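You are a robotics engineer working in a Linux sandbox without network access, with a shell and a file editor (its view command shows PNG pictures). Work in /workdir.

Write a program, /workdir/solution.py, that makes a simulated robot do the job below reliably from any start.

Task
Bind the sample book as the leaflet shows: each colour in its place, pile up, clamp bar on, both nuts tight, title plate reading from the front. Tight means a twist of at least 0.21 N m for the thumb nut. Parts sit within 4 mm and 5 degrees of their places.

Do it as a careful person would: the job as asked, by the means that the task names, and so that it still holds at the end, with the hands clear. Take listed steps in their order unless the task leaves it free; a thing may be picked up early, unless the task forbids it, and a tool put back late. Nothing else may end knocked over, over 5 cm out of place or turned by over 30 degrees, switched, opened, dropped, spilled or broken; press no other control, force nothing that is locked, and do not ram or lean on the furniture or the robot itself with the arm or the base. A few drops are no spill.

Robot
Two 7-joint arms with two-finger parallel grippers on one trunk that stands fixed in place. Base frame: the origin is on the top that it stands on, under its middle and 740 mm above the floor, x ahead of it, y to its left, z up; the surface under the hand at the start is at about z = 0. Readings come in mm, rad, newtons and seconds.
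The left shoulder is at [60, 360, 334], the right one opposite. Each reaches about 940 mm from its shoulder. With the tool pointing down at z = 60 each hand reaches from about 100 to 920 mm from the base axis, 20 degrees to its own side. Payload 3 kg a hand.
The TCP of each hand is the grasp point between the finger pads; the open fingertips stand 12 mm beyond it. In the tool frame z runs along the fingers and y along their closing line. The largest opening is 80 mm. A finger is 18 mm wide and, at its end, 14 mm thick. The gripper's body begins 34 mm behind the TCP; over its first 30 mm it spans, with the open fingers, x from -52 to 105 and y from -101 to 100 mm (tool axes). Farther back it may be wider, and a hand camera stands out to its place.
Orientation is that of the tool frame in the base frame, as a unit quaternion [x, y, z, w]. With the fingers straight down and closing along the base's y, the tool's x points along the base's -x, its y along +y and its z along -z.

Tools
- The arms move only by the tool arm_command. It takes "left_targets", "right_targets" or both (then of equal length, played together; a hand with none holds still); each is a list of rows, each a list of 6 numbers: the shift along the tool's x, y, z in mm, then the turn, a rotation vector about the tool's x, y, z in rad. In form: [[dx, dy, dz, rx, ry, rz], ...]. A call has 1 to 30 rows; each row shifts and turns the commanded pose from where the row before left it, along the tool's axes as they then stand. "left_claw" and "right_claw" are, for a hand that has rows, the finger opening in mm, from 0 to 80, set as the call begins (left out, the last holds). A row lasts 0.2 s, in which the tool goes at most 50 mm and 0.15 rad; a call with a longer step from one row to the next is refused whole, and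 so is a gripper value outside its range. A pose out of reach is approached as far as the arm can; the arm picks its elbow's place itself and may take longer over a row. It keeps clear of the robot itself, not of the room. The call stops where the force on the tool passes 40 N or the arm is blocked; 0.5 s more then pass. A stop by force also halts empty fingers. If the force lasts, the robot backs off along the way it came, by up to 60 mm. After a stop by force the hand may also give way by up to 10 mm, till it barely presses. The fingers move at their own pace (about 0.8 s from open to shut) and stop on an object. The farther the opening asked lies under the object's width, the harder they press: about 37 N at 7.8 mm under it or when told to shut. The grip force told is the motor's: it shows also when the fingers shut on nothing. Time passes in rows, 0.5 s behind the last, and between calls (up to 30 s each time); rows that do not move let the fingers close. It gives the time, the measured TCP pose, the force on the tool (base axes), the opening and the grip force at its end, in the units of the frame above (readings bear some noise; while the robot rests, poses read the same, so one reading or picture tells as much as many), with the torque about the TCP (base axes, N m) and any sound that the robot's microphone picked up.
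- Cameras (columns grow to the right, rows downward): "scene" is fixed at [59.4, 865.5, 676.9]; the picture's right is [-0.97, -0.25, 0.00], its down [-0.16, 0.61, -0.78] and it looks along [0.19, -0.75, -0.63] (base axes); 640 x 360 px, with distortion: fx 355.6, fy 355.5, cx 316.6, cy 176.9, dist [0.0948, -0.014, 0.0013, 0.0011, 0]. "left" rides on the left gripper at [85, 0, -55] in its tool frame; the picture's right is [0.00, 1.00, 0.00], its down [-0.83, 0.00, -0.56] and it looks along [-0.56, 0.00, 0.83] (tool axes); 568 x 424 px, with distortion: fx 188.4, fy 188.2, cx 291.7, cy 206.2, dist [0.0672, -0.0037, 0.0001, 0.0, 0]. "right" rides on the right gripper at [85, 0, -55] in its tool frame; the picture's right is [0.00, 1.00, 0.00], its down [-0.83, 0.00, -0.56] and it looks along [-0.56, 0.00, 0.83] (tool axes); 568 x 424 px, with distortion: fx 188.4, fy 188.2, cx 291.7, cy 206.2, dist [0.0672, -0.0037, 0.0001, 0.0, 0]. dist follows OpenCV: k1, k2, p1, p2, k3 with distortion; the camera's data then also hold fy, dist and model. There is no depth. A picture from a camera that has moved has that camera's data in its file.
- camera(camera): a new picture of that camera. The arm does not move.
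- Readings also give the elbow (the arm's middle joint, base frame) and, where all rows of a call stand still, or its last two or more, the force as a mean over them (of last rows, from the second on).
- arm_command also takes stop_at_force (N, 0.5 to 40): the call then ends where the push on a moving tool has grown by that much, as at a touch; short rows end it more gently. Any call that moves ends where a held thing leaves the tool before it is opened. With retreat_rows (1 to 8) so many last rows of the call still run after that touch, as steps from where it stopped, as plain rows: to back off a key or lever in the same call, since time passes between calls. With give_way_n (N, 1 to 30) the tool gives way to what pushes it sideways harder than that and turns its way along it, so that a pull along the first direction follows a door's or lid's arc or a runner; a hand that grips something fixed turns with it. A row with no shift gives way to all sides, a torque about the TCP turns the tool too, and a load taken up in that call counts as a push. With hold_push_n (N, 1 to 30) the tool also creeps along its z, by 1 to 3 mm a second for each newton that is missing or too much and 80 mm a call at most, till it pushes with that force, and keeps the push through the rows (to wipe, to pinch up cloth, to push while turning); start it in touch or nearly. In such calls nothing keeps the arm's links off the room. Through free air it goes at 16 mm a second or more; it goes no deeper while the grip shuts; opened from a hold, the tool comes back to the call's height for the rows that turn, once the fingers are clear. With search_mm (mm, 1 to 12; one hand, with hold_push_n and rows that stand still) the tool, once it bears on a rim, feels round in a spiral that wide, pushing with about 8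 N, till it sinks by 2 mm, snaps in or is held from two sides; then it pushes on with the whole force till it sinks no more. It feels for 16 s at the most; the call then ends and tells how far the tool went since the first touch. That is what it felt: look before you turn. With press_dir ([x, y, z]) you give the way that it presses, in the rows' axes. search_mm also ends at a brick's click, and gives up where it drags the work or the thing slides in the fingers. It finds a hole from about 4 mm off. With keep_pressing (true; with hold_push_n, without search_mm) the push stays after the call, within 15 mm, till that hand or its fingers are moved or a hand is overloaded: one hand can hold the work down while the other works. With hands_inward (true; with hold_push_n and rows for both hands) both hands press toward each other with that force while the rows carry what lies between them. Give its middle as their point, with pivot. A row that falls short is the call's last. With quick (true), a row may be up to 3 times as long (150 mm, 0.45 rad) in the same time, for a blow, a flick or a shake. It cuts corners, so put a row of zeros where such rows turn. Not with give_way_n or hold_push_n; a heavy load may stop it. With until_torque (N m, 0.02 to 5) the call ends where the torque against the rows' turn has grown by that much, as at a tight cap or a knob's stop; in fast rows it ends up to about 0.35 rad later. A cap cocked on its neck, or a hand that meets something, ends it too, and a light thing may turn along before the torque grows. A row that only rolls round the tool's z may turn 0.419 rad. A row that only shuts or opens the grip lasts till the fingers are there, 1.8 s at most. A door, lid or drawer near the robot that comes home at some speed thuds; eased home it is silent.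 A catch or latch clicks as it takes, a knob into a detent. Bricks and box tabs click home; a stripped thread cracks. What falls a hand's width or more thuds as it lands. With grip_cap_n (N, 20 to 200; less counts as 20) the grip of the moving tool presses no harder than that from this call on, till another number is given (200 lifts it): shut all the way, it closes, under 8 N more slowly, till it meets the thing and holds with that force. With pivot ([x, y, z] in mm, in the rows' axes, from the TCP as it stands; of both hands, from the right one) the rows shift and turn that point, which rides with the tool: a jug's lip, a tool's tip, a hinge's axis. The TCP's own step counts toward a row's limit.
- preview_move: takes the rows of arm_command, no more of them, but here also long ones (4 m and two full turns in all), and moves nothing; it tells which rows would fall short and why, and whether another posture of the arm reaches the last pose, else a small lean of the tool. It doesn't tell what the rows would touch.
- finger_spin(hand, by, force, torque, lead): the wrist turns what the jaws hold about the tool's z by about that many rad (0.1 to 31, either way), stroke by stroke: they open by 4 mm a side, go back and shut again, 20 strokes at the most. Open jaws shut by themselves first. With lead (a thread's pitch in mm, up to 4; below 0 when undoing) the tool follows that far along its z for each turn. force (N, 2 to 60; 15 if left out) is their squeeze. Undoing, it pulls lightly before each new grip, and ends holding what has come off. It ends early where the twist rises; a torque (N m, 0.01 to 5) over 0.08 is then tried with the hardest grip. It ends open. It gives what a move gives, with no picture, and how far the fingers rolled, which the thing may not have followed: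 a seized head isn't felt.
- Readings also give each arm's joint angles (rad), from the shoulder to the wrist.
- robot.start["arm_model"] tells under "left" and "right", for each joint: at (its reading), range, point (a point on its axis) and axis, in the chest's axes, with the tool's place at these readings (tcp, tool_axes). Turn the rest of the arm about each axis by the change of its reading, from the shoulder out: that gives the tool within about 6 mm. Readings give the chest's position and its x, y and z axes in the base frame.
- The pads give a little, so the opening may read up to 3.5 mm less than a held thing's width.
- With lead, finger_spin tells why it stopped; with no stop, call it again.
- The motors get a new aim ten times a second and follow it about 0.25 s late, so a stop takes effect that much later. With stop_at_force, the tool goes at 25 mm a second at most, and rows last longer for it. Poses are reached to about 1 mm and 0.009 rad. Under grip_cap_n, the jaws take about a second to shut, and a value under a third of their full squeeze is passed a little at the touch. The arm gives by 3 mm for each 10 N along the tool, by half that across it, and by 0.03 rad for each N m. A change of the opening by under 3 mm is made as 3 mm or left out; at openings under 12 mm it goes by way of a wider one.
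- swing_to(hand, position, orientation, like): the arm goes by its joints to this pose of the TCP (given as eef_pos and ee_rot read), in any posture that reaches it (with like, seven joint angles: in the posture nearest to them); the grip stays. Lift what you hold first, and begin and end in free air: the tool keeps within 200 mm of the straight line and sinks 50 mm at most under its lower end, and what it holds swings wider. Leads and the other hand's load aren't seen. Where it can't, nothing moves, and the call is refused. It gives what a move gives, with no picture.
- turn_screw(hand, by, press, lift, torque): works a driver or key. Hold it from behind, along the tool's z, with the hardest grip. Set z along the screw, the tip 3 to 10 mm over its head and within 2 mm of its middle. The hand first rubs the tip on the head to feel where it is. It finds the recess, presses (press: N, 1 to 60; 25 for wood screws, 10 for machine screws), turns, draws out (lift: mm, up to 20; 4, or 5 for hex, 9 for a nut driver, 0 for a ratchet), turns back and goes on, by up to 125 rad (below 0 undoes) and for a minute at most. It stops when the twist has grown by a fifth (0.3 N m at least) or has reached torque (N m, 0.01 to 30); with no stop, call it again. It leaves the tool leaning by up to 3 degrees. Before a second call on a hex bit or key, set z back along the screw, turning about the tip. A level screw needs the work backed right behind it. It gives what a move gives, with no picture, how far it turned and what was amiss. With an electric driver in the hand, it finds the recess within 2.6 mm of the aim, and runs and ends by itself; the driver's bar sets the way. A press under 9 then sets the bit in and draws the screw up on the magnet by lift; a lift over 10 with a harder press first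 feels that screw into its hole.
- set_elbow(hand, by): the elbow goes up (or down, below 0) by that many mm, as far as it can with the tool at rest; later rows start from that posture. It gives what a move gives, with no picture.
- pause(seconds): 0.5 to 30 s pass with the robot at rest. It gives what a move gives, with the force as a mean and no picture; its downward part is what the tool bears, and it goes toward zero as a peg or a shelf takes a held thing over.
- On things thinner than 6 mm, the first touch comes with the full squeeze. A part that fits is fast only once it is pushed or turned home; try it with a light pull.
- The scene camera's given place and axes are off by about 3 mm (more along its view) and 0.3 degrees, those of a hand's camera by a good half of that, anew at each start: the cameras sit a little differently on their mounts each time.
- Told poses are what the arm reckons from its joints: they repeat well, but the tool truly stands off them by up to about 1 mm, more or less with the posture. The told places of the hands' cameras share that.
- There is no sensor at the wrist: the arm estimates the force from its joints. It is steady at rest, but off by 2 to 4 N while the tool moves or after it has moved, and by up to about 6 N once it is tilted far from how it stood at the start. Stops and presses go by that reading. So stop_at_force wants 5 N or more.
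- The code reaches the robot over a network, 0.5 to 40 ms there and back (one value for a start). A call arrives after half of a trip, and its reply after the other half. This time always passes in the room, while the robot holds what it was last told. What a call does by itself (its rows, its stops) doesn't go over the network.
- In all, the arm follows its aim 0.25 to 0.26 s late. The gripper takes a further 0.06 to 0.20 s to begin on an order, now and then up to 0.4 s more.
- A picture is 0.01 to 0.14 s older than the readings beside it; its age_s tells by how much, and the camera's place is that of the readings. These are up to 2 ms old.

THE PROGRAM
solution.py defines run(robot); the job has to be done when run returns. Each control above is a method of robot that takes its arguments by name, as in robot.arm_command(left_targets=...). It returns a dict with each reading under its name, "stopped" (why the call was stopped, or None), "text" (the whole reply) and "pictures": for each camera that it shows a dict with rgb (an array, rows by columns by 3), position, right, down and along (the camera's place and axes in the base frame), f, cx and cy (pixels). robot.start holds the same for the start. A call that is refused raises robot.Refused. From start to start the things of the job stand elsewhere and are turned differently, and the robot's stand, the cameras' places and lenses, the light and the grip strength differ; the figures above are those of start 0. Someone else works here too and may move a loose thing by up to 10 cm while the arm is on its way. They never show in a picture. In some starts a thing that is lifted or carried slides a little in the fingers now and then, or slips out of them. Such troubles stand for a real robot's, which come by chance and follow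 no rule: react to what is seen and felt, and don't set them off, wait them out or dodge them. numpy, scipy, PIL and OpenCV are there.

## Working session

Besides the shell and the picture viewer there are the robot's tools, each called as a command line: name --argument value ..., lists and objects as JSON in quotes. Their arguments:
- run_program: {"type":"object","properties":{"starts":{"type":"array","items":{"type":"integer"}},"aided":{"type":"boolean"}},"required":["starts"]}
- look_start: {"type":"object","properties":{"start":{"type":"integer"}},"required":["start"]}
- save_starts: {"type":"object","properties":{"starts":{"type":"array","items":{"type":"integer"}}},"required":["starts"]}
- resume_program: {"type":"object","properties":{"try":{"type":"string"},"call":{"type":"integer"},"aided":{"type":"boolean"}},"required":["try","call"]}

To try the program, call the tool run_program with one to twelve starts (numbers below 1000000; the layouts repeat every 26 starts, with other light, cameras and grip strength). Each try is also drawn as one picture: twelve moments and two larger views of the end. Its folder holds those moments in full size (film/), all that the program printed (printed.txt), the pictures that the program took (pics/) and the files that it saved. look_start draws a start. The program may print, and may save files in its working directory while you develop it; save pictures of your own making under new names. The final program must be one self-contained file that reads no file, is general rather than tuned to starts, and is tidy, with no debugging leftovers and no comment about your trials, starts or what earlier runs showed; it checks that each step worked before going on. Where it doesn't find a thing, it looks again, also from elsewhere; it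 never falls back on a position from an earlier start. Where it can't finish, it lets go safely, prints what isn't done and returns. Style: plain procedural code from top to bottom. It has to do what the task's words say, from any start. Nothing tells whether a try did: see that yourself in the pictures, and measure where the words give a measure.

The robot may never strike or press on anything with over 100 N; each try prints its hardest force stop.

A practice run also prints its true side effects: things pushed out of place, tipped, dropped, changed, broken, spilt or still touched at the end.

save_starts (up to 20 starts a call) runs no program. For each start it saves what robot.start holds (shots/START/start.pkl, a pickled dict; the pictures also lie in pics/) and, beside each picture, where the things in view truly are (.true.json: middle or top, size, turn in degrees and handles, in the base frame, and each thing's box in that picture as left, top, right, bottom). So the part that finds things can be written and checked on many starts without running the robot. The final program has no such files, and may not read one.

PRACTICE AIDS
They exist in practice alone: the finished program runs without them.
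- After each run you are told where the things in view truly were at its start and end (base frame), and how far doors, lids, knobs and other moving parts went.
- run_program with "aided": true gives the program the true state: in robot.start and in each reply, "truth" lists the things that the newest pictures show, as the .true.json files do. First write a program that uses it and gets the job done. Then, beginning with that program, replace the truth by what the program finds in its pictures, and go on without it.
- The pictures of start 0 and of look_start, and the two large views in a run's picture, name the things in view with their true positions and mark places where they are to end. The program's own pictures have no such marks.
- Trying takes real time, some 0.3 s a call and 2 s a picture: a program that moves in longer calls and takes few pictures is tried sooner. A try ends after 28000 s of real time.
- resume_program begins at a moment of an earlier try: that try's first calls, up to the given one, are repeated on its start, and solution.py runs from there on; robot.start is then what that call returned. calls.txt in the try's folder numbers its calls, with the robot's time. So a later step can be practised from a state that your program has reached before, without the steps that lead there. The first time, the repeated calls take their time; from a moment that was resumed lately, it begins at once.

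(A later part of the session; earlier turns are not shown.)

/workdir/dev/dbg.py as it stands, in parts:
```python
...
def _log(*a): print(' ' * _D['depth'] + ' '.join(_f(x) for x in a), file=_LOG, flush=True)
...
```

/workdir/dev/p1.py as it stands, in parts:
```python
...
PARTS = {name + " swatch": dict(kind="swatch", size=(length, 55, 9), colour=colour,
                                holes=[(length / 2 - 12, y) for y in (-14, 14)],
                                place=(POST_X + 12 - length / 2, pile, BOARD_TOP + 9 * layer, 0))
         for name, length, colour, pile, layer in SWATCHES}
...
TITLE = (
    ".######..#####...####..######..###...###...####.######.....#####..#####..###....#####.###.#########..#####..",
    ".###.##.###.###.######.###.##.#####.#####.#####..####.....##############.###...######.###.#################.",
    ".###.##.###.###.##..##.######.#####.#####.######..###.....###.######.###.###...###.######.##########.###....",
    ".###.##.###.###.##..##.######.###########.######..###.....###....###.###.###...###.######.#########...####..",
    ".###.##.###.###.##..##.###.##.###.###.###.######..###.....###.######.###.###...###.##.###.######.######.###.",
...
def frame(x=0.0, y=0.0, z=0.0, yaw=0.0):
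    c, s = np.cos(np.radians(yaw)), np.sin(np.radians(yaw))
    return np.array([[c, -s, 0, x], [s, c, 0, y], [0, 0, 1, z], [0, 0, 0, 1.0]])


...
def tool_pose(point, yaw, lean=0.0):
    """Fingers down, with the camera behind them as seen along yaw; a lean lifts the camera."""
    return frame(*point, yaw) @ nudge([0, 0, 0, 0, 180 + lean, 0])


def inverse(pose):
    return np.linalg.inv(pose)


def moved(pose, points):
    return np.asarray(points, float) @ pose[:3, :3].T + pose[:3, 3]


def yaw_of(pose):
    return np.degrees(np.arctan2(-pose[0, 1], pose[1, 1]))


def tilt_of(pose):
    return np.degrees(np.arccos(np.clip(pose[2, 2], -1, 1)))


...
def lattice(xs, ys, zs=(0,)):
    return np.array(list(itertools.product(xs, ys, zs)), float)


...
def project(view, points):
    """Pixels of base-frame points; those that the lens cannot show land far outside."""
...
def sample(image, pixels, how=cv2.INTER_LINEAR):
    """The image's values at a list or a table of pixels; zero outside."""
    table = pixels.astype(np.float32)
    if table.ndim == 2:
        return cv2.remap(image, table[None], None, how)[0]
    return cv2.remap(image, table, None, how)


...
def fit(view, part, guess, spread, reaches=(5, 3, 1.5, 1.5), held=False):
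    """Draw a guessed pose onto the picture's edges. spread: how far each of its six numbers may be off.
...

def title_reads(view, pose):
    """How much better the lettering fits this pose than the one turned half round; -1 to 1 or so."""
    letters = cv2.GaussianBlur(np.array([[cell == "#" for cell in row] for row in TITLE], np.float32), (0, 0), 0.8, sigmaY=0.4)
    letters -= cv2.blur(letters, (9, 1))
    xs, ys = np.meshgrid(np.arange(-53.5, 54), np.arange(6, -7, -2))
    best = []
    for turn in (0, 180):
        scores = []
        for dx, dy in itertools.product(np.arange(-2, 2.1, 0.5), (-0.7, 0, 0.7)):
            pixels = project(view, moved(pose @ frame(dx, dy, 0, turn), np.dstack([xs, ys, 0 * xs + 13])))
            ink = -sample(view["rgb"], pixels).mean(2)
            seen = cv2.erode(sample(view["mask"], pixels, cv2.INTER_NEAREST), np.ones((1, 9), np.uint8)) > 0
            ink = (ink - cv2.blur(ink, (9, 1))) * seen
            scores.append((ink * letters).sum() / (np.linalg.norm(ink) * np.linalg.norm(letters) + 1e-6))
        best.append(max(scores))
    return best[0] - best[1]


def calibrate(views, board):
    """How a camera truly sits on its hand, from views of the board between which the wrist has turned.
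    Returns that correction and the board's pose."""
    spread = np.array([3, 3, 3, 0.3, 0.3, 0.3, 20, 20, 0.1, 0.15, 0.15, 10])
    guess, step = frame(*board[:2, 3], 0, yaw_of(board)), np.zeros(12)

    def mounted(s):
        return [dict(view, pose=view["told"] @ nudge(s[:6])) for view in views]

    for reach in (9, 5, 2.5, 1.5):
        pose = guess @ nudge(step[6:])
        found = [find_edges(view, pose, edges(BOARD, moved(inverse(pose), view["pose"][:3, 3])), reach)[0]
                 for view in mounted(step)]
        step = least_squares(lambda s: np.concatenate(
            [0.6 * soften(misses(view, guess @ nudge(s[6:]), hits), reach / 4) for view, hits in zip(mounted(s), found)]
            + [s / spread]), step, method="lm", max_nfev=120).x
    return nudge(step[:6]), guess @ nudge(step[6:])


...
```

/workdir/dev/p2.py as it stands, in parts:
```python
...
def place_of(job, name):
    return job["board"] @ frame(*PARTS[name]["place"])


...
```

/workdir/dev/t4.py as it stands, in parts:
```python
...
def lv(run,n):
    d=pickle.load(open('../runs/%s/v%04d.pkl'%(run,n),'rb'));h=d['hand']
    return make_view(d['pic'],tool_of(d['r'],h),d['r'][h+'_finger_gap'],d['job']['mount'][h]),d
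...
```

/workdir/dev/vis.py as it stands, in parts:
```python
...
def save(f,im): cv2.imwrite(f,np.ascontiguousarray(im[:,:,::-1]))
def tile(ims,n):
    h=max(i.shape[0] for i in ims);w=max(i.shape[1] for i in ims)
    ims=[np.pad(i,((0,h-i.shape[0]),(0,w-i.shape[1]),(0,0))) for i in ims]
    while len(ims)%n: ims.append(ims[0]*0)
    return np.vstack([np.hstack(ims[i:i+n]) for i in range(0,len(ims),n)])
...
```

```bash
cd /workdir; cat dev/p2.py | tail -n +381; cat dev/dbg.py dev/build.py dev/lg.sh
```

```text
def free_spot(job, name, hand, grip):
    """A pose on the bare table where this hand can lay the part down and then take it well; None if there is none."""
    part, balls = PARTS[name], obstacles(job, name)
    here = tool_now(job, hand) @ inverse(grip)
    spots = [moved(frame(*SHOULDER[hand][:2], 0, bearing), [radius, 0, 0])
             for radius in range(330, 600, 35) for bearing in range(-75, 76, 6)]
    level = grip_pose(part, 0, yaw_of(grip), 0)
    for x, y, _ in sorted(spots, key=lambda point: np.linalg.norm(point[:2] - here[:2, 3])):
        for turn in (0, 45, -45, 90, -90, 180) if abs(y - job["table"][1]) < 500 else ():
            pose = frame(x, y, 0, yaw_of(here) + turn)
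            if distance_to_boxes(pose, [(*part_box(part)[:5], 90)], balls) > 28 and all(
                    in_reach(hand, tool, -10) and clearance(job, hand, tool, 80, balls) > 6
                    for each in (grip, level) for tool in (pose @ each, pose @ each @ frame(z=-BACK_OFF))):
                return pose
    return None


# ---------------------------------------------------------------- taking and laying down

def holds(job, hand, name):
    return abs(gap_now(job, hand) - PARTS[name]["size"][1] + 0.5) < 3.5


def reach_for(job, name):
    """Bring a hand to where a grip of the part begins; grips that can go straight to the seat come first."""
    pose = job["loose"][name]
    for direct in (True, False):
        tried = 0
        for hand, grip, gap in grips(job, name, pose):
            if not direct or seat_for(job, name, hand, grip) is not None:
                park(job, other(hand))
                if travel(job, hand, pose @ grip @ frame(z=-BACK_OFF), then=[pose @ grip]):
                    return hand, grip, gap
                tried += 1
                if tried == 25:
                    break
    return None


def take(job, name):
    """Pick a loose part up. Returns the hand and its grip, or None if that failed."""
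    part = PARTS[name]
    for _ in range(5):
        if name not in job["loose"] and not look_for(job, name):
            return None
        planned = job["loose"][name]
        plan = reach_for(job, name)
        if plan is None:
            return None
        hand, grip, gap = plan
        view = look(job, hand)
        if name not in record(job, spot(job, hand, view, wanted(job), planned[:2, 3])):
            look_for(job, name)
            continue
        pose = job["loose"][name]
        if part["kind"] == "nut":
            pose = frame(*pose[:3, 3], yaw_of(planned))
        elif part["kind"] == "bar" and abs(wrap(yaw_of(pose) - yaw_of(planned))) > 90:
            pose = pose @ frame(yaw=180)
        elif part["kind"] == "plate" and title_reads(view, pose) < 0:
            pose = pose @ frame(yaw=180)
        job["loose"][name] = pose = frame(*pose[:2, 3], 0, yaw_of(pose))
        if (np.linalg.norm((pose - planned)[:2, 3]) > 8 or abs(wrap(yaw_of(pose) - yaw_of(planned))) > 6
                or clearance(job, hand, pose @ grip, gap, obstacles(job, name)) < 1):
            continue
        set_fingers(job, hand, gap)
        if (move(job, hand, [pose @ grip @ frame(z=-BACK_OFF), pose @ grip @ frame(z=-28)], 20)
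                and settle(job, hand, pose @ grip @ frame(z=-22))
                and move(job, hand, [pose @ grip], 4, stop_at_force=7)):
            set_fingers(job, hand, 0)
            if holds(job, hand, name):
                grip = inverse(pose) @ tool_now(job, hand)
                move(job, hand, [frame(z=4) @ pose @ grip, pose @ grip @ frame(z=-BACK_OFF)], 15)
                if holds(job, hand, name):
                    return hand, grip
        let_go(job, hand, gap)
    return None


def let_go(job, hand, gap):
    """Open the fingers to the gap, draw back along them, and open wide."""
    set_fingers(job, hand, gap)
    move(job, hand, [tool_now(job, hand) @ frame(z=-BACK_OFF)], 15)
    set_fingers(job, hand, 80)


def lay_down(job, hand, name, grip):
    """Lay a held part on the bare table, or back where it came from."""
    for pose in (free_spot(job, name, hand, grip), job["loose"].get(name)):
        if pose is not None and travel(job, hand, pose @ grip @ frame(z=-BACK_OFF), (PARTS[name], inverse(grip)), [pose @ grip], name):
            job["loose"][name] = pose
            move(job, hand, [frame(z=20) @ pose @ grip], 15)
            move(job, hand, [frame(z=-2) @ pose @ grip], 3, stop_at_force=6)
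            break
    let_go(job, hand, PARTS[name]["size"][1] + 14)


# ---------------------------------------------------------------- setting parts in their places

def fit_board(job, hand, view):
    """Bring the board's pose up to date from a view over it."""
    for name, pose in job["placed"].items():
        view = hide(view, moved(pose, box_corners(part_box(PARTS[name]))), 2)
    level = frame(*job["board"][:2, 3], 0, yaw_of(job["board"]))
    board, agreed = fit(view, BOARD, level, (5, 5, 1.5, 0.12, 0.12, 3))
    if agreed < 0.6:
        board, agreed = fit(view, BOARD, find_board(job, hand, view)[1], (5, 5, 1.5, 0.12, 0.12, 3))
    if agreed < 0.5:
        return False
    job["board"] = board
    job["placed"] = {name: place_of(job, name) for name in job["placed"]}
    return True


def fit_held(view, name, grip):
    """The pose of a held part, which may have slid or tipped in the fingers; None if it cannot be made out."""
    part, best = PARTS[name], (None, 0.55)
    spread = (6, 1.5, 0.7, 0.5, 1, 0.5) if part["kind"] == "nut" else (6, 1.5, 2.5, 0.5, 3, 1.5)
    for slide, tip in sorted(itertools.product((0, 5, -5, 11, -11, 18, -18), (0, 6, -6, 14, -14)), key=lambda pair: np.abs(pair).sum()):
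        guess = view["tool"] @ nudge([slide, 0, 0, 0, tip, 0]) @ inverse(grip)
        pose, agreed = fit(view, part, guess, spread, (7, 3, 1.5, 1.5), True)
        best = max(best, (pose, agreed - 0.1 * bool(slide or tip)), key=lambda entry: entry[1])
        if best[1] > 0.8:
            break
    return best[0]


def line_up(job, hand, name, grip):
    """Carry a part over the board and measure both in one picture. Returns the true grip and the seat, or None."""
    part = PARTS[name]
    seat = seat_for(job, name, hand, grip)
    if seat is None or not travel(job, hand, viewing_pose(job, seat @ grip, seat), (part, inverse(grip)), without=name):
        return None
    view = look(job, hand)
    pose = fit_held(view, name, grip) if holds(job, hand, name) else None
    if pose is None or not fit_board(job, hand, hide(view, moved(pose, box_corners(part_box(part))), 4)):
        return None
    if part["kind"] == "nut":
        pose = view["tool"] @ frame(*moved(inverse(view["tool"]), pose[:3, 3])) @ nudge([0, 0, 0, 0, 180, 0])
    grip = inverse(pose) @ view["tool"]
    seat = seat_for(job, name, hand, grip)
    return None if seat is None else (grip, seat)


def sink(job, hand, goal, depth, pace, force):
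    """Go down to so many mm above a pose, or till something is in the way. Returns the height left."""
    move(job, hand, [frame(z=depth) @ goal], pace, stop_at_force=force)
    return (tool_now(job, hand) - goal)[2, 3]


TRIES = np.vstack([np.zeros((1, 3)), ring(1.4, 6)[[0, 3, 1, 4, 2, 5]], ring(2.7, 12)[[0, 6, 1, 7, 11, 5, 2, 8, 10, 4, 3, 9]]])


def feel_in(job, hand, name, goal, top, through):
    """Dip a held part toward the goal at one spot after another, from above the height top,
    till it gets below the height through. Returns the goal as it was found, or None."""
    for x, y, _ in TRIES:
        aim = frame(x, y) @ goal
        if not settle(job, hand, frame(z=top + 5) @ aim) or not holds(job, hand, name):
            return None
        height = sink(job, hand, aim, through - 4, 2, 6)
        if height < through:
            return aim
        shift(job, hand, (0, 0, top + 5 - height), 5)
    return None


def thread_on(job, hand, name, grip, seat):
    """Lower a swatch or the bar over its posts. False if its holes did not find them."""
    tips = [job["board"][2, 3] + tip - seat[2, 3] for tip in sorted({tip for _, tip in POSTS})]
    aim = feel_in(job, hand, name, seat @ grip, tips[1], tips[0] - 4)
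    if aim is None:
        return False
    if any(sink(job, hand, aim, -2, 4, force) < 3 for force in (7, 12, 16)):
        return True
    move(job, hand, [frame(z=tips[1] + 5) @ aim], 5)
    return False


def set_on_post(job, hand, name, grip, seat):
    """Set a nut over the tip of its post, down to where the thread begins."""
    tip = job["board"][2, 3] + POST_TOP - seat[2, 3]
    return feel_in(job, hand, name, seat @ grip, tip, tip - 4) is not None


def set_in_pocket(job, hand, name, grip, seat):
    """Feel how high the plate stands on the pocket's rim, then find where it sinks in."""
    beside = frame(4) @ seat @ grip
    if not (move(job, hand, [frame(z=25) @ beside], 20) and settle(job, hand, frame(z=12) @ beside)):
        return False
    rim = sink(job, hand, beside, -1, 2, 6)
    shift(job, hand, (0, 0, 5), 5)
    if feel_in(job, hand, name, seat @ grip, rim, rim - 3) is not None:
        return True
    shift(job, hand, (0, 0, 70))
    return False


def put_in(job, hand, name, grip):
    """Set a held part in its place. Returns its pose there, still in the fingers; or None, with the hand empty."""
    part = PARTS[name]
    lower = {"nut": set_on_post, "plate": set_in_pocket}.get(part["kind"], thread_on)
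    for _ in range(3):
        lined = line_up(job, hand, name, grip)
        if lined is None:
            break
        grip, seat = lined
        if move(job, hand, [frame(z=92 - seat[2, 3]) @ seat @ grip], 25) and lower(job, hand, name, grip, seat):
            return tool_now(job, hand) @ inverse(grip)
        if not holds(job, hand, name):
            break
    if holds(job, hand, name):
        lay_down(job, hand, name, grip)
    else:
        let_go(job, hand, 80)
    return None


def twist_now(job, hand):
    return job["reading"][hand + "_ft_torque"][2]


def tighten(job, hand, name, pose):
    """Run a nut down its thread, stroke by stroke, till it takes the twist. The hand bears down as it turns,
    so that the board stays put."""
    radius, bearing = to_polar(hand, pose)[:2]
    start = from_polar(hand, (radius, bearing, place_of(job, name)[2, 3] + 20, 90, 0))
    press, ease, idle = [[0, 0, 2, 0, 0, 0]] * 2, [[0, 0, -4, 0, 0, 0]], []
    for _ in range(26):
        set_fingers(job, hand, 40)
        command(job, hand, [[0, 0, 0, 0, 0, np.radians(to_polar(hand, tool_now(job, hand))[3] - 90) / 12]] * 12)
        settle(job, hand, start)
        set_fingers(job, hand, 0)
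        if not holds(job, hand, name):
            return False
        idle.append(twist_now(job, hand))
        if command(job, hand, press + [[0, 0, 0, 0, 0, 0.2]] * 13 + ease, until_torque=0.25):
            continue
        command(job, hand, press)
        twists = []
        while len(twists) < 3 or len(twists) < 7 and sorted(twists)[-2] < TIGHT:
            command(job, hand, [[0, 0, 0, 0, 0, 0.03]] * 3)
            twists.append(twist_now(job, hand) - np.median(idle))
        command(job, hand, ease)
        if sorted(twists)[-2] >= TIGHT:
            return True
    return False


def sits(job, hand, name):
    """Look from above the board, if need be from several sides, whether a part lies in its place."""
    for yaw in (0, -70 * SIDE[hand], 40 * SIDE[hand]):
        if travel(job, hand, tool_pose((*job["board"][:2, 3], 165), yaw)):
            view = look(job, hand)
            if fit_board(job, hand, view):
                pose, agreed = fit(view, PARTS[name], place_of(job, name), (3, 3, 1.5, 1, 1, 2), held=True)
                off = inverse(place_of(job, name)) @ pose
                if (agreed > 0.45 and np.linalg.norm(off[:3, 3]) < 3.5 and tilt_of(off) < 4 and abs(yaw_of(off)) < 4
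                        and (PARTS[name]["kind"] != "plate" or title_reads(view, pose) > 0)):
                    return True
    return False


def fit_part(job, name):
    """Take one part, set it in its place and see that it is there. False if that could not be done."""
    part = PARTS[name]
    for _ in range(6):
        taken = take(job, name)
        pose = None if taken is None else put_in(job, taken[0], name, taken[1])
        if pose is None:
            continue
        hand = taken[0]
        job["loose"].pop(name)
        job["placed"][name] = place_of(job, name)
        if part["kind"] == "nut" and not tighten(job, hand, name, pose):
            job["doubts"].append(name + " did not come tight")
        let_go(job, hand, part["size"][1] + 9)
        if sits(job, hand, name):
            return True
        job["placed"].pop(name)
        if not look_for(job, name):
            job["placed"][name] = place_of(job, name)
            job["doubts"].append(name + " went in by touch, but is not seen in its place")
            return True
    return False


def run(robot):
    job = dict(robot=robot, reading=robot.start, mount={hand: np.eye(4) for hand in SIDE}, tint={},
               board=None, leaflet=None, table=None, loose={}, placed={}, doubts=[])
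    if not get_bearings(job):
        print("Not done: the board or the leaflet was not found, so nothing is bound.")
        return
    for name in PARTS:
        if not fit_part(job, name):
            break
    for hand in SIDE:
        park(job, hand)
    faults = job["doubts"] + [name + " is not in" for name in wanted(job)]
    print("Not done: " + "; ".join(faults) + "." if faults else "The sample book is bound.")


# ================================================================ dev hooks
import pickle as _pk, time as _tm, traceback as _tb
_LOG = open('log.txt', 'w'); _D = {'n': 0, 'depth': 0, 'job': None, 'truth': {}}
def _f(x):
    if isinstance(x, np.ndarray) and x.shape == (4, 4):
        t = tilt_of(x); return '[%.1f %.1f %.1f y%.1f t%.1f]' % (*x[:3, 3], yaw_of(x), t if t < 90 else np.degrees(np.arctan2(x[2, 0], -x[2, 2])))
    if isinstance(x, np.ndarray): return str(np.round(x, 1)) if x.size < 8 else '<a>'
    if isinstance(x, dict): return ''
    if isinstance(x, (list, tuple, set)): return '(' + ','.join(_f(y) for y in x) + ')' if len(x) < 5 else '<%d>' % len(x)
    if isinstance(x, (float, np.floating)): return '%.2f' % x
    return str(x)
def _log(*a): print(' ' * _D['depth'] + ' '.join(_f(x) for x in a), file=_LOG, flush=True)
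def _wrap(name, pre=False):
    f = globals()[name]
    def g(*a, **k):
        if pre: _log('>' + name, *a[1:], '#%d' % _D['n']); _D['depth'] += 1
        try: r = f(*a, **k)
        finally:
            if pre: _D['depth'] -= 1
        _log(name, *(a[1:] if not pre else ()), '->', r)
        return r
    globals()[name] = g
for _n in ['fit_part', 'take', 'put_in', 'lay_down', 'look_for', 'get_bearings', 'set_on_post', 'set_in_pocket', 'thread_on', 'push_free', 'tighten']:
    if _n in globals(): _wrap(_n, True)
for _n in ['twist_now', 'reach_for', 'line_up', 'sink', 'sits', 'free_spot', 'title_reads']:
    if _n in globals(): _wrap(_n)
_travel = travel
def travel(job, hand, goal, *a, **k):
    r = _travel(job, hand, goal, *a, **k)
    if not r: _log('travel FAILED', hand, goal)
    return r
_fit = fit
def fit(view, part, guess, spread, *a, **k):
    r = _fit(view, part, guess, spread, *a, **k)
    if spread[2] != 2 and (r[1] > 0.5 or not a):
        names = [n for n in PARTS if PARTS[n] is part] or ['sample board']
        t = _D['truth'].get(names[0])
        _log('fit', names[0], r, 'from', guess, *(('truth', t['centre'], t['yaw'], t['tilt']) if t else ()))
    return r
class _Robot:
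    def __init__(s, r): s.r = r; s.start = r.start; s.Refused = r.Refused
    def __getattr__(s, n):
        f = getattr(s.r, n)
        def g(**k):
            _D['n'] += 1
            r = f(**k)
            if n == 'camera':
                job = _D['job']; h = k['camera']
                _D['truth'] = {t['name']: t for t in r.get('truth') or []}
                p = dict(r['pictures'][h]); p['rgb'] = cv2.imencode('.jpg', p['rgb'], [1, 96])[1] if _JPG else p['rgb']
                _pk.dump({'pic': p, 'r': {k: v for k, v in job['reading'].items() if k not in ('pictures', 'text')}, 'truth': r.get('truth'), 'hand': h,
                          'job': {k: v for k, v in job.items() if k not in ('robot', 'reading')}}, open('v%04d.pkl' % _D['n'], 'wb'))
                _log('pic', _D['n'], h, tool_now(job, h))
            elif n == 'preview_move':
                if 'every row is in reach' not in r['text']: _log('preview:', r['text'][:170].replace('\n', ' '))
            elif r['stopped'] and 'force on the tool changed' not in r['stopped'] or n != 'arm_command':
                _log('!!' + n, '#%d' % _D['n'], 't%.0f' % r['clock'], r['left_eef_pos'], r['right_eef_pos'], (r['stopped'] or '')[:200], r['text'].split('\n')[-1][:300] if n != 'arm_command' else '')
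            if n != 'camera' and n != 'preview_move':
                for l in r['text'].split('\n'):
                    if 'sound' in l or 'heard' in l or 'microphone' in l: _log('!!', l[:150])
            return r
        return g
_JPG = False
_gb = get_bearings
def get_bearings(job):
    _D['job'] = job
    if _RESUME:
        st = _pk.load(open(_RESUME, 'rb')); job.update(st['job']); job.setdefault('doubts', []); _D['n'] = st['n']
        job['reading'] = job['robot'].arm_command(left_targets=[[0.] * 6]); return True
    r = _gb(job); _log({k: 0 for k in job}, 'loose', len(job['loose']), 'missing', [n for n in PARTS if n not in job['loose']], job['board'], job['leaflet'])
    return r
_fp = fit_part
def fit_part(job, name):
    if name in job['placed']: return True
    _pk.dump({'job': {k: v for k, v in job.items() if k not in ('robot', 'reading')}, 'n': _D['n']}, open('state_%s.pkl' % name.replace(' ', '_'), 'wb'))
    if name == _STOP: raise SystemExit
    return _fp(job, name)
_run = run
def run(robot):
    try: _run(_Robot(robot))
    except SystemExit: pass
    except Exception: _log(_tb.format_exc()); print(_tb.format_exc()[-400:])
    _log('cpu', _tm.process_time())
import sys
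a=dict(x.split('=',1) for x in sys.argv[1:] if '=' in x)
s=open('/workdir/dev/p1.py').read()+open('/workdir/dev/p2.py').read()
if 'final' not in sys.argv:
    if 'extra' in a: s+=open('/workdir/dev/'+a['extra']).read()
    d=open('/workdir/dev/dbg.py').read()
    if 'resume' in a:
        import base64
        d=d.replace("_pk.load(open(_RESUME, 'rb'))","_pk.loads(__import__('base64').b64decode(%r))"%base64.b64encode(open(a['resume'],'rb').read()))
    s+='\n_RESUME=%r\n_STOP=%r\n'%(a.get('resume'),a.get('stop'))+d
compile(s,'s','exec')
open('/workdir/solution.py','w').write(s)
#!/bin/bash
# compact log view
grep -v "pic \|^ *>take\|>put_in\|>thread\|>set_\|^fit_part\|fit sample" $1/log.txt | sed 's/ swatch//g; s/ from \[[^]]*\]//; s/\.00//g; s/twist_now [a-z]* ->/tw/; s/ *sink .*-> /sk /; s/; the commanded pose.*//' | cut -c1-${2:-150} | awk '/^ *(tw|sk) /{printf "%s ",$2;next}{print}'
```

```bash
cd /workdir/dev; cat t9.py; cat t4.py; cat t1.py | head -60; cat vis.py | head -70
```

```text
from t4 import *
ims=[]
for run,n,gz in [('023_start0',1158,17.0),('025_start0',1159,16.3),('025_start0',1147,0),('025_start0',1175,0)]:
    v,d=lv(run,n);part=PARTS['title plate'];t=[t for t in d['truth'] if 'plate' in t['name']][0]
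    g=v['tool']@inverse(tool_pose((0,0,gz),180)) if gz else frame(*t['centre'][:2],t['centre'][2]-6.5,t['yaw'])
    for dx in (0,3,-3):
        p,q=fit(v,part,g@frame(dx),(6,1.5,2.5,.5,3,1.5),(7,3,1.5,1.5),True)
        print(n,np.round((inverse(g)@p)[:3,3],2),round(yaw_of(p),1),round(tilt_of(p),1),round(q,2),t['centre'],t['yaw'],np.round(g[:3,3],1))
    xs,ys=np.meshgrid(np.arange(-66,66,1/8),np.arange(16,-16,-1/8))
    im=sample(v['rgb'],project(v,moved(p,np.dstack([xs,ys,0*xs+13]))),cv2.INTER_CUBIC).clip(0,255).astype(np.uint8)
    for x in (-60,-52.7,52.7,60): im[:,int((x+66)*8)]=(255,0,0)
    for y in (-12,12): im[int((16-y)*8)]=(255,0,0)
    ims.append(im)
vis.save('a.png',vis.tile(ims,1))
import sys,pickle
from p1 import *
import vis
from t1 import show,tool_of
def lv(run,n):
    d=pickle.load(open('../runs/%s/v%04d.pkl'%(run,n),'rb'));h=d['hand']
    return make_view(d['pic'],tool_of(d['r'],h),d['r'][h+'_finger_gap'],d['job']['mount'][h]),d
def draw(im,v,pts,col=(0,255,0),k=1):
    for u in project(v,pts): cv2.circle(im,(int(round((u[0]+.5)*k-.5)),int(round((u[1]+.5)*k-.5))),1,col,-1)
if __name__=='__main__':
    run=sys.argv[1];ims=[]
    for n in sys.argv[2:]:
        v,d=lv(run,int(n));ims.append(show(v))
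    vis.save('a.png',vis.tile(ims,2))
import sys,time
from p1 import *
import vis
def tool_of(r,h):
    T=frame(*r[h+'_eef_pos']);T[:3,:3]=Rotation.from_quat(r[h+'_ee_rot']).as_matrix();return T
def getview(f,h,mount=np.eye(4)):
    d=vis.load(f);return make_view(d['pic'],tool_of(d['r'],h),d['r'][h+'_finger_gap'],mount)
def show(v):
    im=vis.gam(v['rgb'].astype(np.uint8),.8);im[v['mask']==0]=im[v['mask']==0]*[1,.6,.6];return im
def tpose(t): return frame(*t['centre'][:2],0,t['yaw']+(90 if 'swatch' in t['name'] or 'board' in t['name'] else 0))
if __name__=='__main__':
    ims=[show(getview(vis.rundir(s)+f,h)) for s,f,h in [(26,'s_left2.pkl','left'),(27,'s_right3.pkl','right'),(28,'c_left0.pkl','left'),(29,'s_right4.pkl','right')]]
    ims+=[show(getview('../runs/011_start1/%s.pkl'%n,'left')) for n in('a','b')]
    vis.save('a.png',vis.tile(ims,3))
import numpy as np, cv2, pickle, json
def load(f):
    return pickle.load(open(f,'rb'))
def loadpng(f):
    p=json.load(open(f.replace('.png','.json')))
    p={k:(np.array(v) if isinstance(v,list) else v) for k,v in p.items()}
    p['rgb']=cv2.imread(f)[:,:,::-1].copy(); return p
def proj(p,X):
    X=np.asarray(X,float)
    d=X-p['position']
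    z=d@p['along'];x=d@p['right']/z;y=d@p['down']/z
    k1,k2,p1,p2,k3=p['dist'];r2=x*x+y*y
    k=1+k1*r2+k2*r2*r2+k3*r2**3
    xd=x*k+2*p1*x*y+p2*(r2+2*x*x);yd=y*k+p1*(r2+2*y*y)+2*p2*x*y
    u=np.stack([p['f']*xd+p['cx'],p['fy']*yd+p['cy']],-1)
    u[(z<=0)|(r2>6)]=-1000
    return u
def rect(p,o,ex,ey,w,h,s):
    gx,gy=np.meshgrid(np.arange(int(w*s))/s,np.arange(int(h*s))/s)
    X=np.array(o,float)+gx[...,None]*np.array(ex)+gy[...,None]*np.array(ey)
    u=proj(p,X).astype(np.float32)
    return cv2.remap(p['rgb'],u[...,0],u[...,1],cv2.INTER_CUBIC)
def save(f,im): cv2.imwrite(f,np.ascontiguousarray(im[:,:,::-1]))
def tile(ims,n):
    h=max(i.shape[0] for i in ims);w=max(i.shape[1] for i in ims)
    ims=[np.pad(i,((0,h-i.shape[0]),(0,w-i.shape[1]),(0,0))) for i in ims]
    while len(ims)%n: ims.append(ims[0]*0)
    return np.vstack([np.hstack(ims[i:i+n]) for i in range(0,len(ims),n)])
def grid(im,s,step=10,x0=0,y0=0,sx=1,sy=1,lab=2):
    im=im.copy();h,w=im.shape[:2];ov=im.copy()
    for k,i in enumerate(np.arange(0,w/s,step)):
        cv2.line(ov,(int(i*s),0),(int(i*s),h),(0,255,0),1)
        if k%lab==0: cv2.putText(im,str(int(x0+sx*i)),(int(i*s)+1,10),0,0.35,(255,255,0)); cv2.putText(ov,str(int(x0+sx*i)),(int(i*s)+1,10),0,0.35,(255,255,0))
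    for k,i in enumerate(np.arange(0,h/s,step)):
        cv2.line(ov,(0,int(i*s)),(w,int(i*s)),(0,255,0),1)
        if k%lab==0: cv2.putText(im,str(int(y0+sy*i)),(1,int(i*s)+10),0,0.35,(255,255,0)); cv2.putText(ov,str(int(y0+sy*i)),(1,int(i*s)+10),0,0.35,(255,255,0))
    return cv2.addWeighted(im,0.8,ov,0.2,0)
def gam(im,g=0.6): return (255*(im/255.)**g).astype(np.uint8)
def top(p,xc,yc,w,h,z,s,step=10):
    im=rect(p,[xc+h/2,yc+w/2,z],[0,-1,0],[-1,0,0],w,h,s)
    return grid(gam(im),s,step,-w/2,h/2,1,-1)
import glob
def rundir(s): return sorted(glob.glob(f'/workdir/runs/00[789]_start{s}'))[0]+'/'
def truth(s): return json.load(open(rundir(s)+'truth.json'))
def truth(s): return {k:t for k,t in json.load(open(rundir(s)+'truth.json')).items() if any(w in k for w in ['swatch','nut','bar','plate','board','leaflet'])}
```

```bash
cd /workdir; dev/lg.sh runs/025_start0 200; ls runs/025_start0; nproc; free -g
```

```text
>fit_part title plate #1144
  reach_for title plate -> (right,[0.0 0.0 17.0 y180.0 t-0.0],44)
  title_reads [364.7 -505.3 -0.9 y124.7 t0.1] -> 0.65
 take -> (right,[0.0 0.0 16.3 y179.8 t0.1])
  fit title plate ([337.5 -36.7 96.1 y-90.3 t2.1],0.75) truth (338,-36,105) -91 0
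  fit title plate ([337.9 -43.6 96.9 y-90.9 t1.4],0.65) truth (338,-36,105) -91 0
  fit title plate ([337.9 -31.1 97.0 y-90.7 t1.0],0.58) truth (338,-36,105) -91 0
  fit title plate ([337.8 -37.2 94.9 y-90.6 t4.1],0.71) truth (338,-36,105) -91 0
  fit title plate ([338.1 -36.2 100.3 y-91.1 t3.5],0.58) truth (338,-36,105) -91 0
  fit title plate ([337.7 -43.9 95.4 y-90.7 t3.4],0.77) truth (338,-36,105) -91 0
  fit title plate ([337.8 -42.9 100.3 y-90.9 t5.0],0.58) truth (338,-36,105) -91 0
  fit title plate ([337.9 -31.8 94.6 y-90.7 t4.2],0.75) truth (338,-36,105) -91 0
  fit title plate ([338.3 -30.5 100.0 y-91.3 t3.5],0.56) truth (338,-36,105) -91 0
  fit title plate ([337.9 -45.7 97.4 y-91.0 t1.0],0.67) truth (338,-36,105) -91 0
  fit title plate ([337.9 -31.9 94.7 y-90.7 t4.3],0.72) truth (338,-36,105) -91 0
  fit title plate ([337.7 -56.7 95.3 y-91.0 t5.1],0.58) truth (338,-36,105) -91 0
  fit title plate ([338.0 -49.2 98.3 y-89.3 t11.8],0.59) truth (338,-36,105) -91 0
  fit title plate ([337.5 -58.6 96.2 y-89.4 t12.2],0.58) truth (338,-36,105) -91 0
  line_up right title plate [0.0 0.0 16.3 y179.8 t0.1] -> ([-5.8 0.7 19.5 y179.5 t-3.2],[254.2 -12.2 10.1 y-91.0 t0.0])
5.05 0.45   set_in_pocket -> True
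 put_in -> [254.8 -12.6 10.6 y-90.7 t0.4]
 fit title plate ([257.4 -9.2 11.1 y-91.2 t0.7],0.50) truth (258,-6,20) -91 2
 title_reads [257.4 -9.2 11.1 y-91.2 t0.7] -> 0.02
 sits right title plate -> True
cpu 4.96
calls.txt
film
film.png
log.txt
pics
printed.txt
solution.py
state_title_plate.pkl
v1147.pkl
v1159.pkl
v1175.pkl
2
               total        used        free      shared  buff/cache   available
Mem:               3           0           3           0           0           3
Swap:              0           0           0
```

```bash
cd /workdir/dev; cat > t9.py <<'E'
from t4 import *
letters = cv2.GaussianBlur(np.array([[cell == "#" for cell in row] for row in TITLE], np.float32), (0, 0), 0.8, sigmaY=0.4)
letters -= cv2.blur(letters, (9, 1))
xs0, ys0 = np.meshgrid(np.arange(-53.5, 54), np.arange(6, -7, -2))
def corr(view,pose):
    pixels = project(view, moved(pose, np.dstack([xs0, ys0, 0 * xs0 + 13])))
    ink = -sample(view["rgb"], pixels).mean(2)
    seen = cv2.erode(sample(view["mask"], pixels, cv2.INTER_NEAREST), np.ones((1, 9), np.uint8)) > 0
    ink = (ink - cv2.blur(ink, (9, 1))) * seen
    return (ink * letters).sum() / (np.linalg.norm(ink) * np.linalg.norm(letters) + 1e-6)
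ims=[]
for run,n,gz in [('023_start0',1158,17.0),('025_start0',1159,16.3),('025_start0',1147,0),('025_start0',1175,0)]:
    v,d=lv(run,n);part=PARTS['title plate'];t=[t for t in d['truth'] if 'plate' in t['name']][0]
    g=v['tool']@inverse(tool_pose((0,0,gz),180)) if gz else frame(*t['centre'][:2],t['centre'][2]-6.5,t['yaw'])
    for dx in (3,-3,6,-6,0):
        p,q=fit(v,part,g@frame(dx),(6,1.5,2.5,.5,3,1.5),(7,3,1.5,1.5),True)
        print(n,np.round((inverse(g)@p)[:3,3],2),round(yaw_of(p),1),round(tilt_of(p),1),round(q,2),'corr %.2f'%corr(v,p),t['centre'],t['yaw'],np.round(g[:3,3],1))
    print(' '.join('%.2f'%corr(v,g@frame(dx)) for dx in np.arange(-8,8.1,.5)))
    xs,ys=np.meshgrid(np.arange(-66,66,1/8),np.arange(16,-16,-1/8))
    im=sample(v['rgb'],project(v,moved(p,np.dstack([xs,ys,0*xs+13]))),cv2.INTER_CUBIC).clip(0,255).astype(np.uint8)
    for x in (-60,-52.7,52.7,60): im[:,int((x+66)*8)]=(255,0,0)
    for y in (-12,12): im[int((16-y)*8)]=(255,0,0)
    ims.append(im)
vis.save('a.png',vis.tile(ims,1))
E
python3 t9.py
```

```text
1158 [ 2.19 -0.62  0.35] -91.4 1.4 0.59 corr -0.22 [339.0, -36.0, 108.0] -92.0 [339.3 -36.9 101.1]
1158 [-3.87 -0.39 -0.67] -91.8 0.3 0.64 corr -0.30 [339.0, -36.0, 108.0] -92.0 [339.3 -36.9 101.1]
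1158 [ 7.2  -0.78  1.06] -91.1 2.7 0.5 corr 0.09 [339.0, -36.0, 108.0] -92.0 [339.3 -36.9 101.1]
1158 [-5.4  -0.37 -1.08] -91.9 0.6 0.59 corr -0.20 [339.0, -36.0, 108.0] -92.0 [339.3 -36.9 101.1]
1158 [-0.32 -0.54  0.03] -91.6 0.6 0.91 corr 0.81 [339.0, -36.0, 108.0] -92.0 [339.3 -36.9 101.1]
0.39 0.45 0.39 0.22 0.03 -0.16 -0.29 -0.39 -0.46 -0.47 -0.40 -0.21 0.09 0.41 0.67 0.77 0.66 0.40 0.06 -0.22 -0.39 -0.44 -0.38 -0.30 -0.21 -0.13 -0.02 0.12 0.25 0.33 0.33 0.24 0.09
1159 [ 5.64 -0.76  0.88] -90.5 2.0 0.68 corr 0.09 [338.0, -36.0, 105.0] -91.0 [338.4 -36.9  98.3]
1159 [-4.17 -0.33 -1.01] -91.1 0.8 0.73 corr -0.29 [338.0, -36.0, 105.0] -91.0 [338.4 -36.9  98.3]
1159 [ 6.48 -0.45 -0.48] -90.9 0.5 0.91 corr 0.39 [338.0, -36.0, 105.0] -91.0 [338.4 -36.9  98.3]
1159 [-5.76 -0.3  -1.37] -91.2 1.2 0.86 corr -0.19 [338.0, -36.0, 105.0] -91.0 [338.4 -36.9  98.3]
1159 [-0.47 -0.49 -0.25] -90.9 0.5 0.73 corr 0.79 [338.0, -36.0, 105.0] -91.0 [338.4 -36.9  98.3]
0.35 0.44 0.39 0.28 0.08 -0.10 -0.25 -0.36 -0.42 -0.47 -0.44 -0.30 -0.04 0.28 0.58 0.76 0.75 0.54 0.22 -0.10 -0.33 -0.44 -0.43 -0.36 -0.29 -0.20 -0.09 0.06 0.21 0.32 0.36 0.30 0.16
1147 [-0.15  0.4  -1.02] 124.7 0.3 1.0 corr 0.85 [365.0, -505.0, 7.0] 125.0 [ 3.65e+02 -5.05e+02  5.00e-01]
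1147 [-2.42  0.42 -1.84] 124.7 1.9 0.82 corr -0.27 [365.0, -505.0, 7.0] 125.0 [ 3.65e+02 -5.05e+02  5.00e-01]
1147 [ 2.14  0.38 -0.56] 124.8 1.6 0.77 corr -0.22 [365.0, -505.0, 7.0] 125.0 [ 3.65e+02 -5.05e+02  5.00e-01]
1147 [-2.43  0.42 -1.85] 124.7 1.9 0.82 corr -0.27 [365.0, -505.0, 7.0] 125.0 [ 3.65e+02 -5.05e+02  5.00e-01]
1147 [-0.16  0.4  -1.04] 124.7 0.3 1.0 corr 0.85 [365.0, -505.0, 7.0] 125.0 [ 3.65e+02 -5.05e+02  5.00e-01]
0.05 0.25 0.36 0.40 0.35 0.20 0.05 -0.15 -0.31 -0.45 -0.54 -0.52 -0.40 -0.15 0.16 0.47 0.68 0.75 0.65 0.41 0.11 -0.18 -0.37 -0.46 -0.46 -0.39 -0.29 -0.16 -0.01 0.13 0.25 0.31 0.29
1175 [-0.51 -0.57 -1.28] -91.2 2.6 1.0 corr 0.89 [258.0, -6.0, 20.0] -91.0 [258.   -6.   13.5]
1175 [-0.52 -0.57 -1.27] -91.2 2.6 1.0 corr 0.89 [258.0, -6.0, 20.0] -91.0 [258.   -6.   13.5]
1175 [ 4.15 -0.59  0.3 ] -91.2 1.6 0.55 corr -0.28 [258.0, -6.0, 20.0] -91.0 [258.   -6.   13.5]
1175 [-0.52 -0.57 -1.29] -91.2 2.6 1.0 corr 0.89 [258.0, -6.0, 20.0] -91.0 [258.   -6.   13.5]
1175 [-0.51 -0.57 -1.29] -91.2 2.6 1.0 corr 0.89 [258.0, -6.0, 20.0] -91.0 [258.   -6.   13.5]
0.25 0.37 0.39 0.30 0.12 -0.08 -0.25 -0.38 -0.46 -0.48 -0.44 -0.31 -0.08 0.22 0.51 0.72 0.77 0.63 0.33 -0.01 -0.29 -0.44 -0.47 -0.41 -0.33 -0.24 -0.15 -0.03 0.09 0.19 0.25 0.24 0.16
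```

View /workdir/dev/a.png

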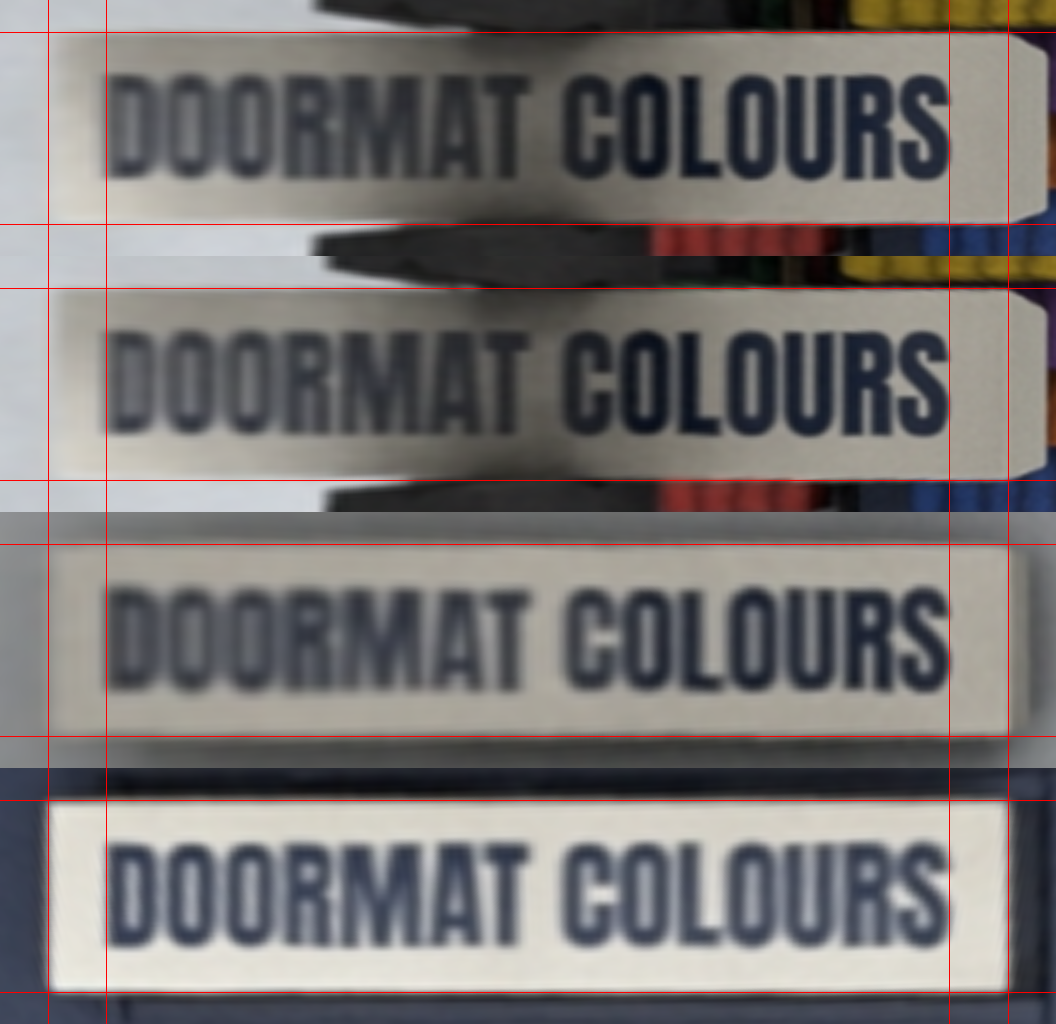

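```bash
cd /workdir/dev; python3 - <<'E'
s=open('p1.py').read()
a=s.index('def title_reads'); b=s.index('def calibrate')
s=s[:a]+'''def lettering(view, pose):
    """How well the title shows at this pose of the plate; 1 at best."""
    letters = cv2.GaussianBlur(np.array([[cell == "#" for cell in row] for row in TITLE], np.float32), (0, 0), 0.8, sigmaY=0.4)
    letters -= cv2.blur(letters, (9, 1))
    xs, ys = np.meshgrid(np.arange(-53.5, 54), np.arange(6, -7, -2))
    pixels = project(view, moved(pose, np.dstack([xs, ys, 0 * xs + 13])))
    ink = -sample(view["rgb"], pixels).mean(2)
    seen = cv2.erode(sample(view["mask"], pixels, cv2.INTER_NEAREST), np.ones((1, 9), np.uint8)) > 0
    ink = (ink - cv2.blur(ink, (9, 1))) * seen
    return float((ink * letters).sum() / (np.linalg.norm(ink) * np.linalg.norm(letters) + 1e-6))


def by_title(view, pose):
    """The plate's pose, shifted a little to where the title shows best."""
    return max((pose @ frame(x, y) for x, y, _ in lattice(np.arange(-4, 4.1, 0.5), (-1, 0, 1))), key=lambda near: lettering(view, near))


def fit_closely(view, part, guess, spread):
    """As fit, for a part in the fingers or in its place; the plate is judged by its title."""
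    if part["kind"] != "plate":
        return fit(view, part, guess, spread, (7, 3, 1.5, 1.5), True)
    pose = fit(view, part, by_title(view, guess), spread, (3, 1.5, 1.5), True)[0]
    return pose, 1.1 * lettering(view, pose)


'''+s[b:]
open('p1.py','w').write(s)
s=open('p2.py').read()
s=s.replace('''        elif part["kind"] == "plate" and title_reads(view, pose) < 0:
            pose = pose @ frame(yaw=180)
''','''        elif part["kind"] == "plate":
            pose = max((by_title(view, pose @ frame(yaw=turn)) for turn in (0, 180)), key=lambda each: lettering(view, each))
''')
s=s.replace("pose, agreed = fit(view, part, guess, spread, (7, 3, 1.5, 1.5), True)","pose, agreed = fit_closely(view, part, guess, spread)")
s=s.replace('''                pose, agreed = fit(view, PARTS[name], place_of(job, name), (3, 3, 1.5, 1, 1, 2), held=True)
                off = inverse(place_of(job, name)) @ pose
                if (agreed > 0.45 and np.linalg.norm(off[:3, 3]) < 3.5 and tilt_of(off) < 4 and abs(yaw_of(off)) < 4
                        and (PARTS[name]["kind"] != "plate" or title_reads(view, pose) > 0)):
                    return True
''','''                pose, agreed = fit_closely(view, PARTS[name], place_of(job, name), (3, 3, 1.5, 1, 1, 2))
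                off = inverse(place_of(job, name)) @ pose
                if agreed > 0.55 and np.linalg.norm(off[:3, 3]) < 3 and tilt_of(off) < 3 and abs(yaw_of(off)) < 4:
                    return True
''')
open('p2.py','w').write(s)
s=open('dbg.py').read()
s=s.replace("'title_reads']","'fit_closely']").replace("for _n in ['twist_now', 'reach_for', 'line_up', 'sink', 'sits', 'free_spot', 'fit_closely']","for _n in ['twist_now', 'reach_for', 'line_up', 'sink', 'sits', 'free_spot']")
a=s.index('_fit = fit'); b=s.index('class _Robot')
s=s[:a]+'''def _tr(name):
    t = _D['truth'].get(name if 'nut' not in name else 'x')
    if 'nut' in name: return [(t['centre'], t['yaw']) for n, t in _D['truth'].items() if 'nut' in n]
    return ('truth', t['centre'], t['yaw'], t['tilt']) if t else ()
_fit = fit_closely
def fit_closely(view, part, guess, spread):
    r = _fit(view, part, guess, spread)
    if r[1] > 0.5 or spread[0] == 3:
        n = [n for n in PARTS if PARTS[n] is part][0]
        _log('fit', n, r, 'off', inverse(guess) @ r[0], *_tr(n))
    return r
_fb = fit_board
def fit_board(job, hand, view):
    r = _fb(job, hand, view); _log('board', r, job['board'], *_tr('sample board')); return r
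'''+s[b:]
open('dbg.py','w').write(s)
E
cd ..; python3 dev/build.py
```

```text
(no output)
```

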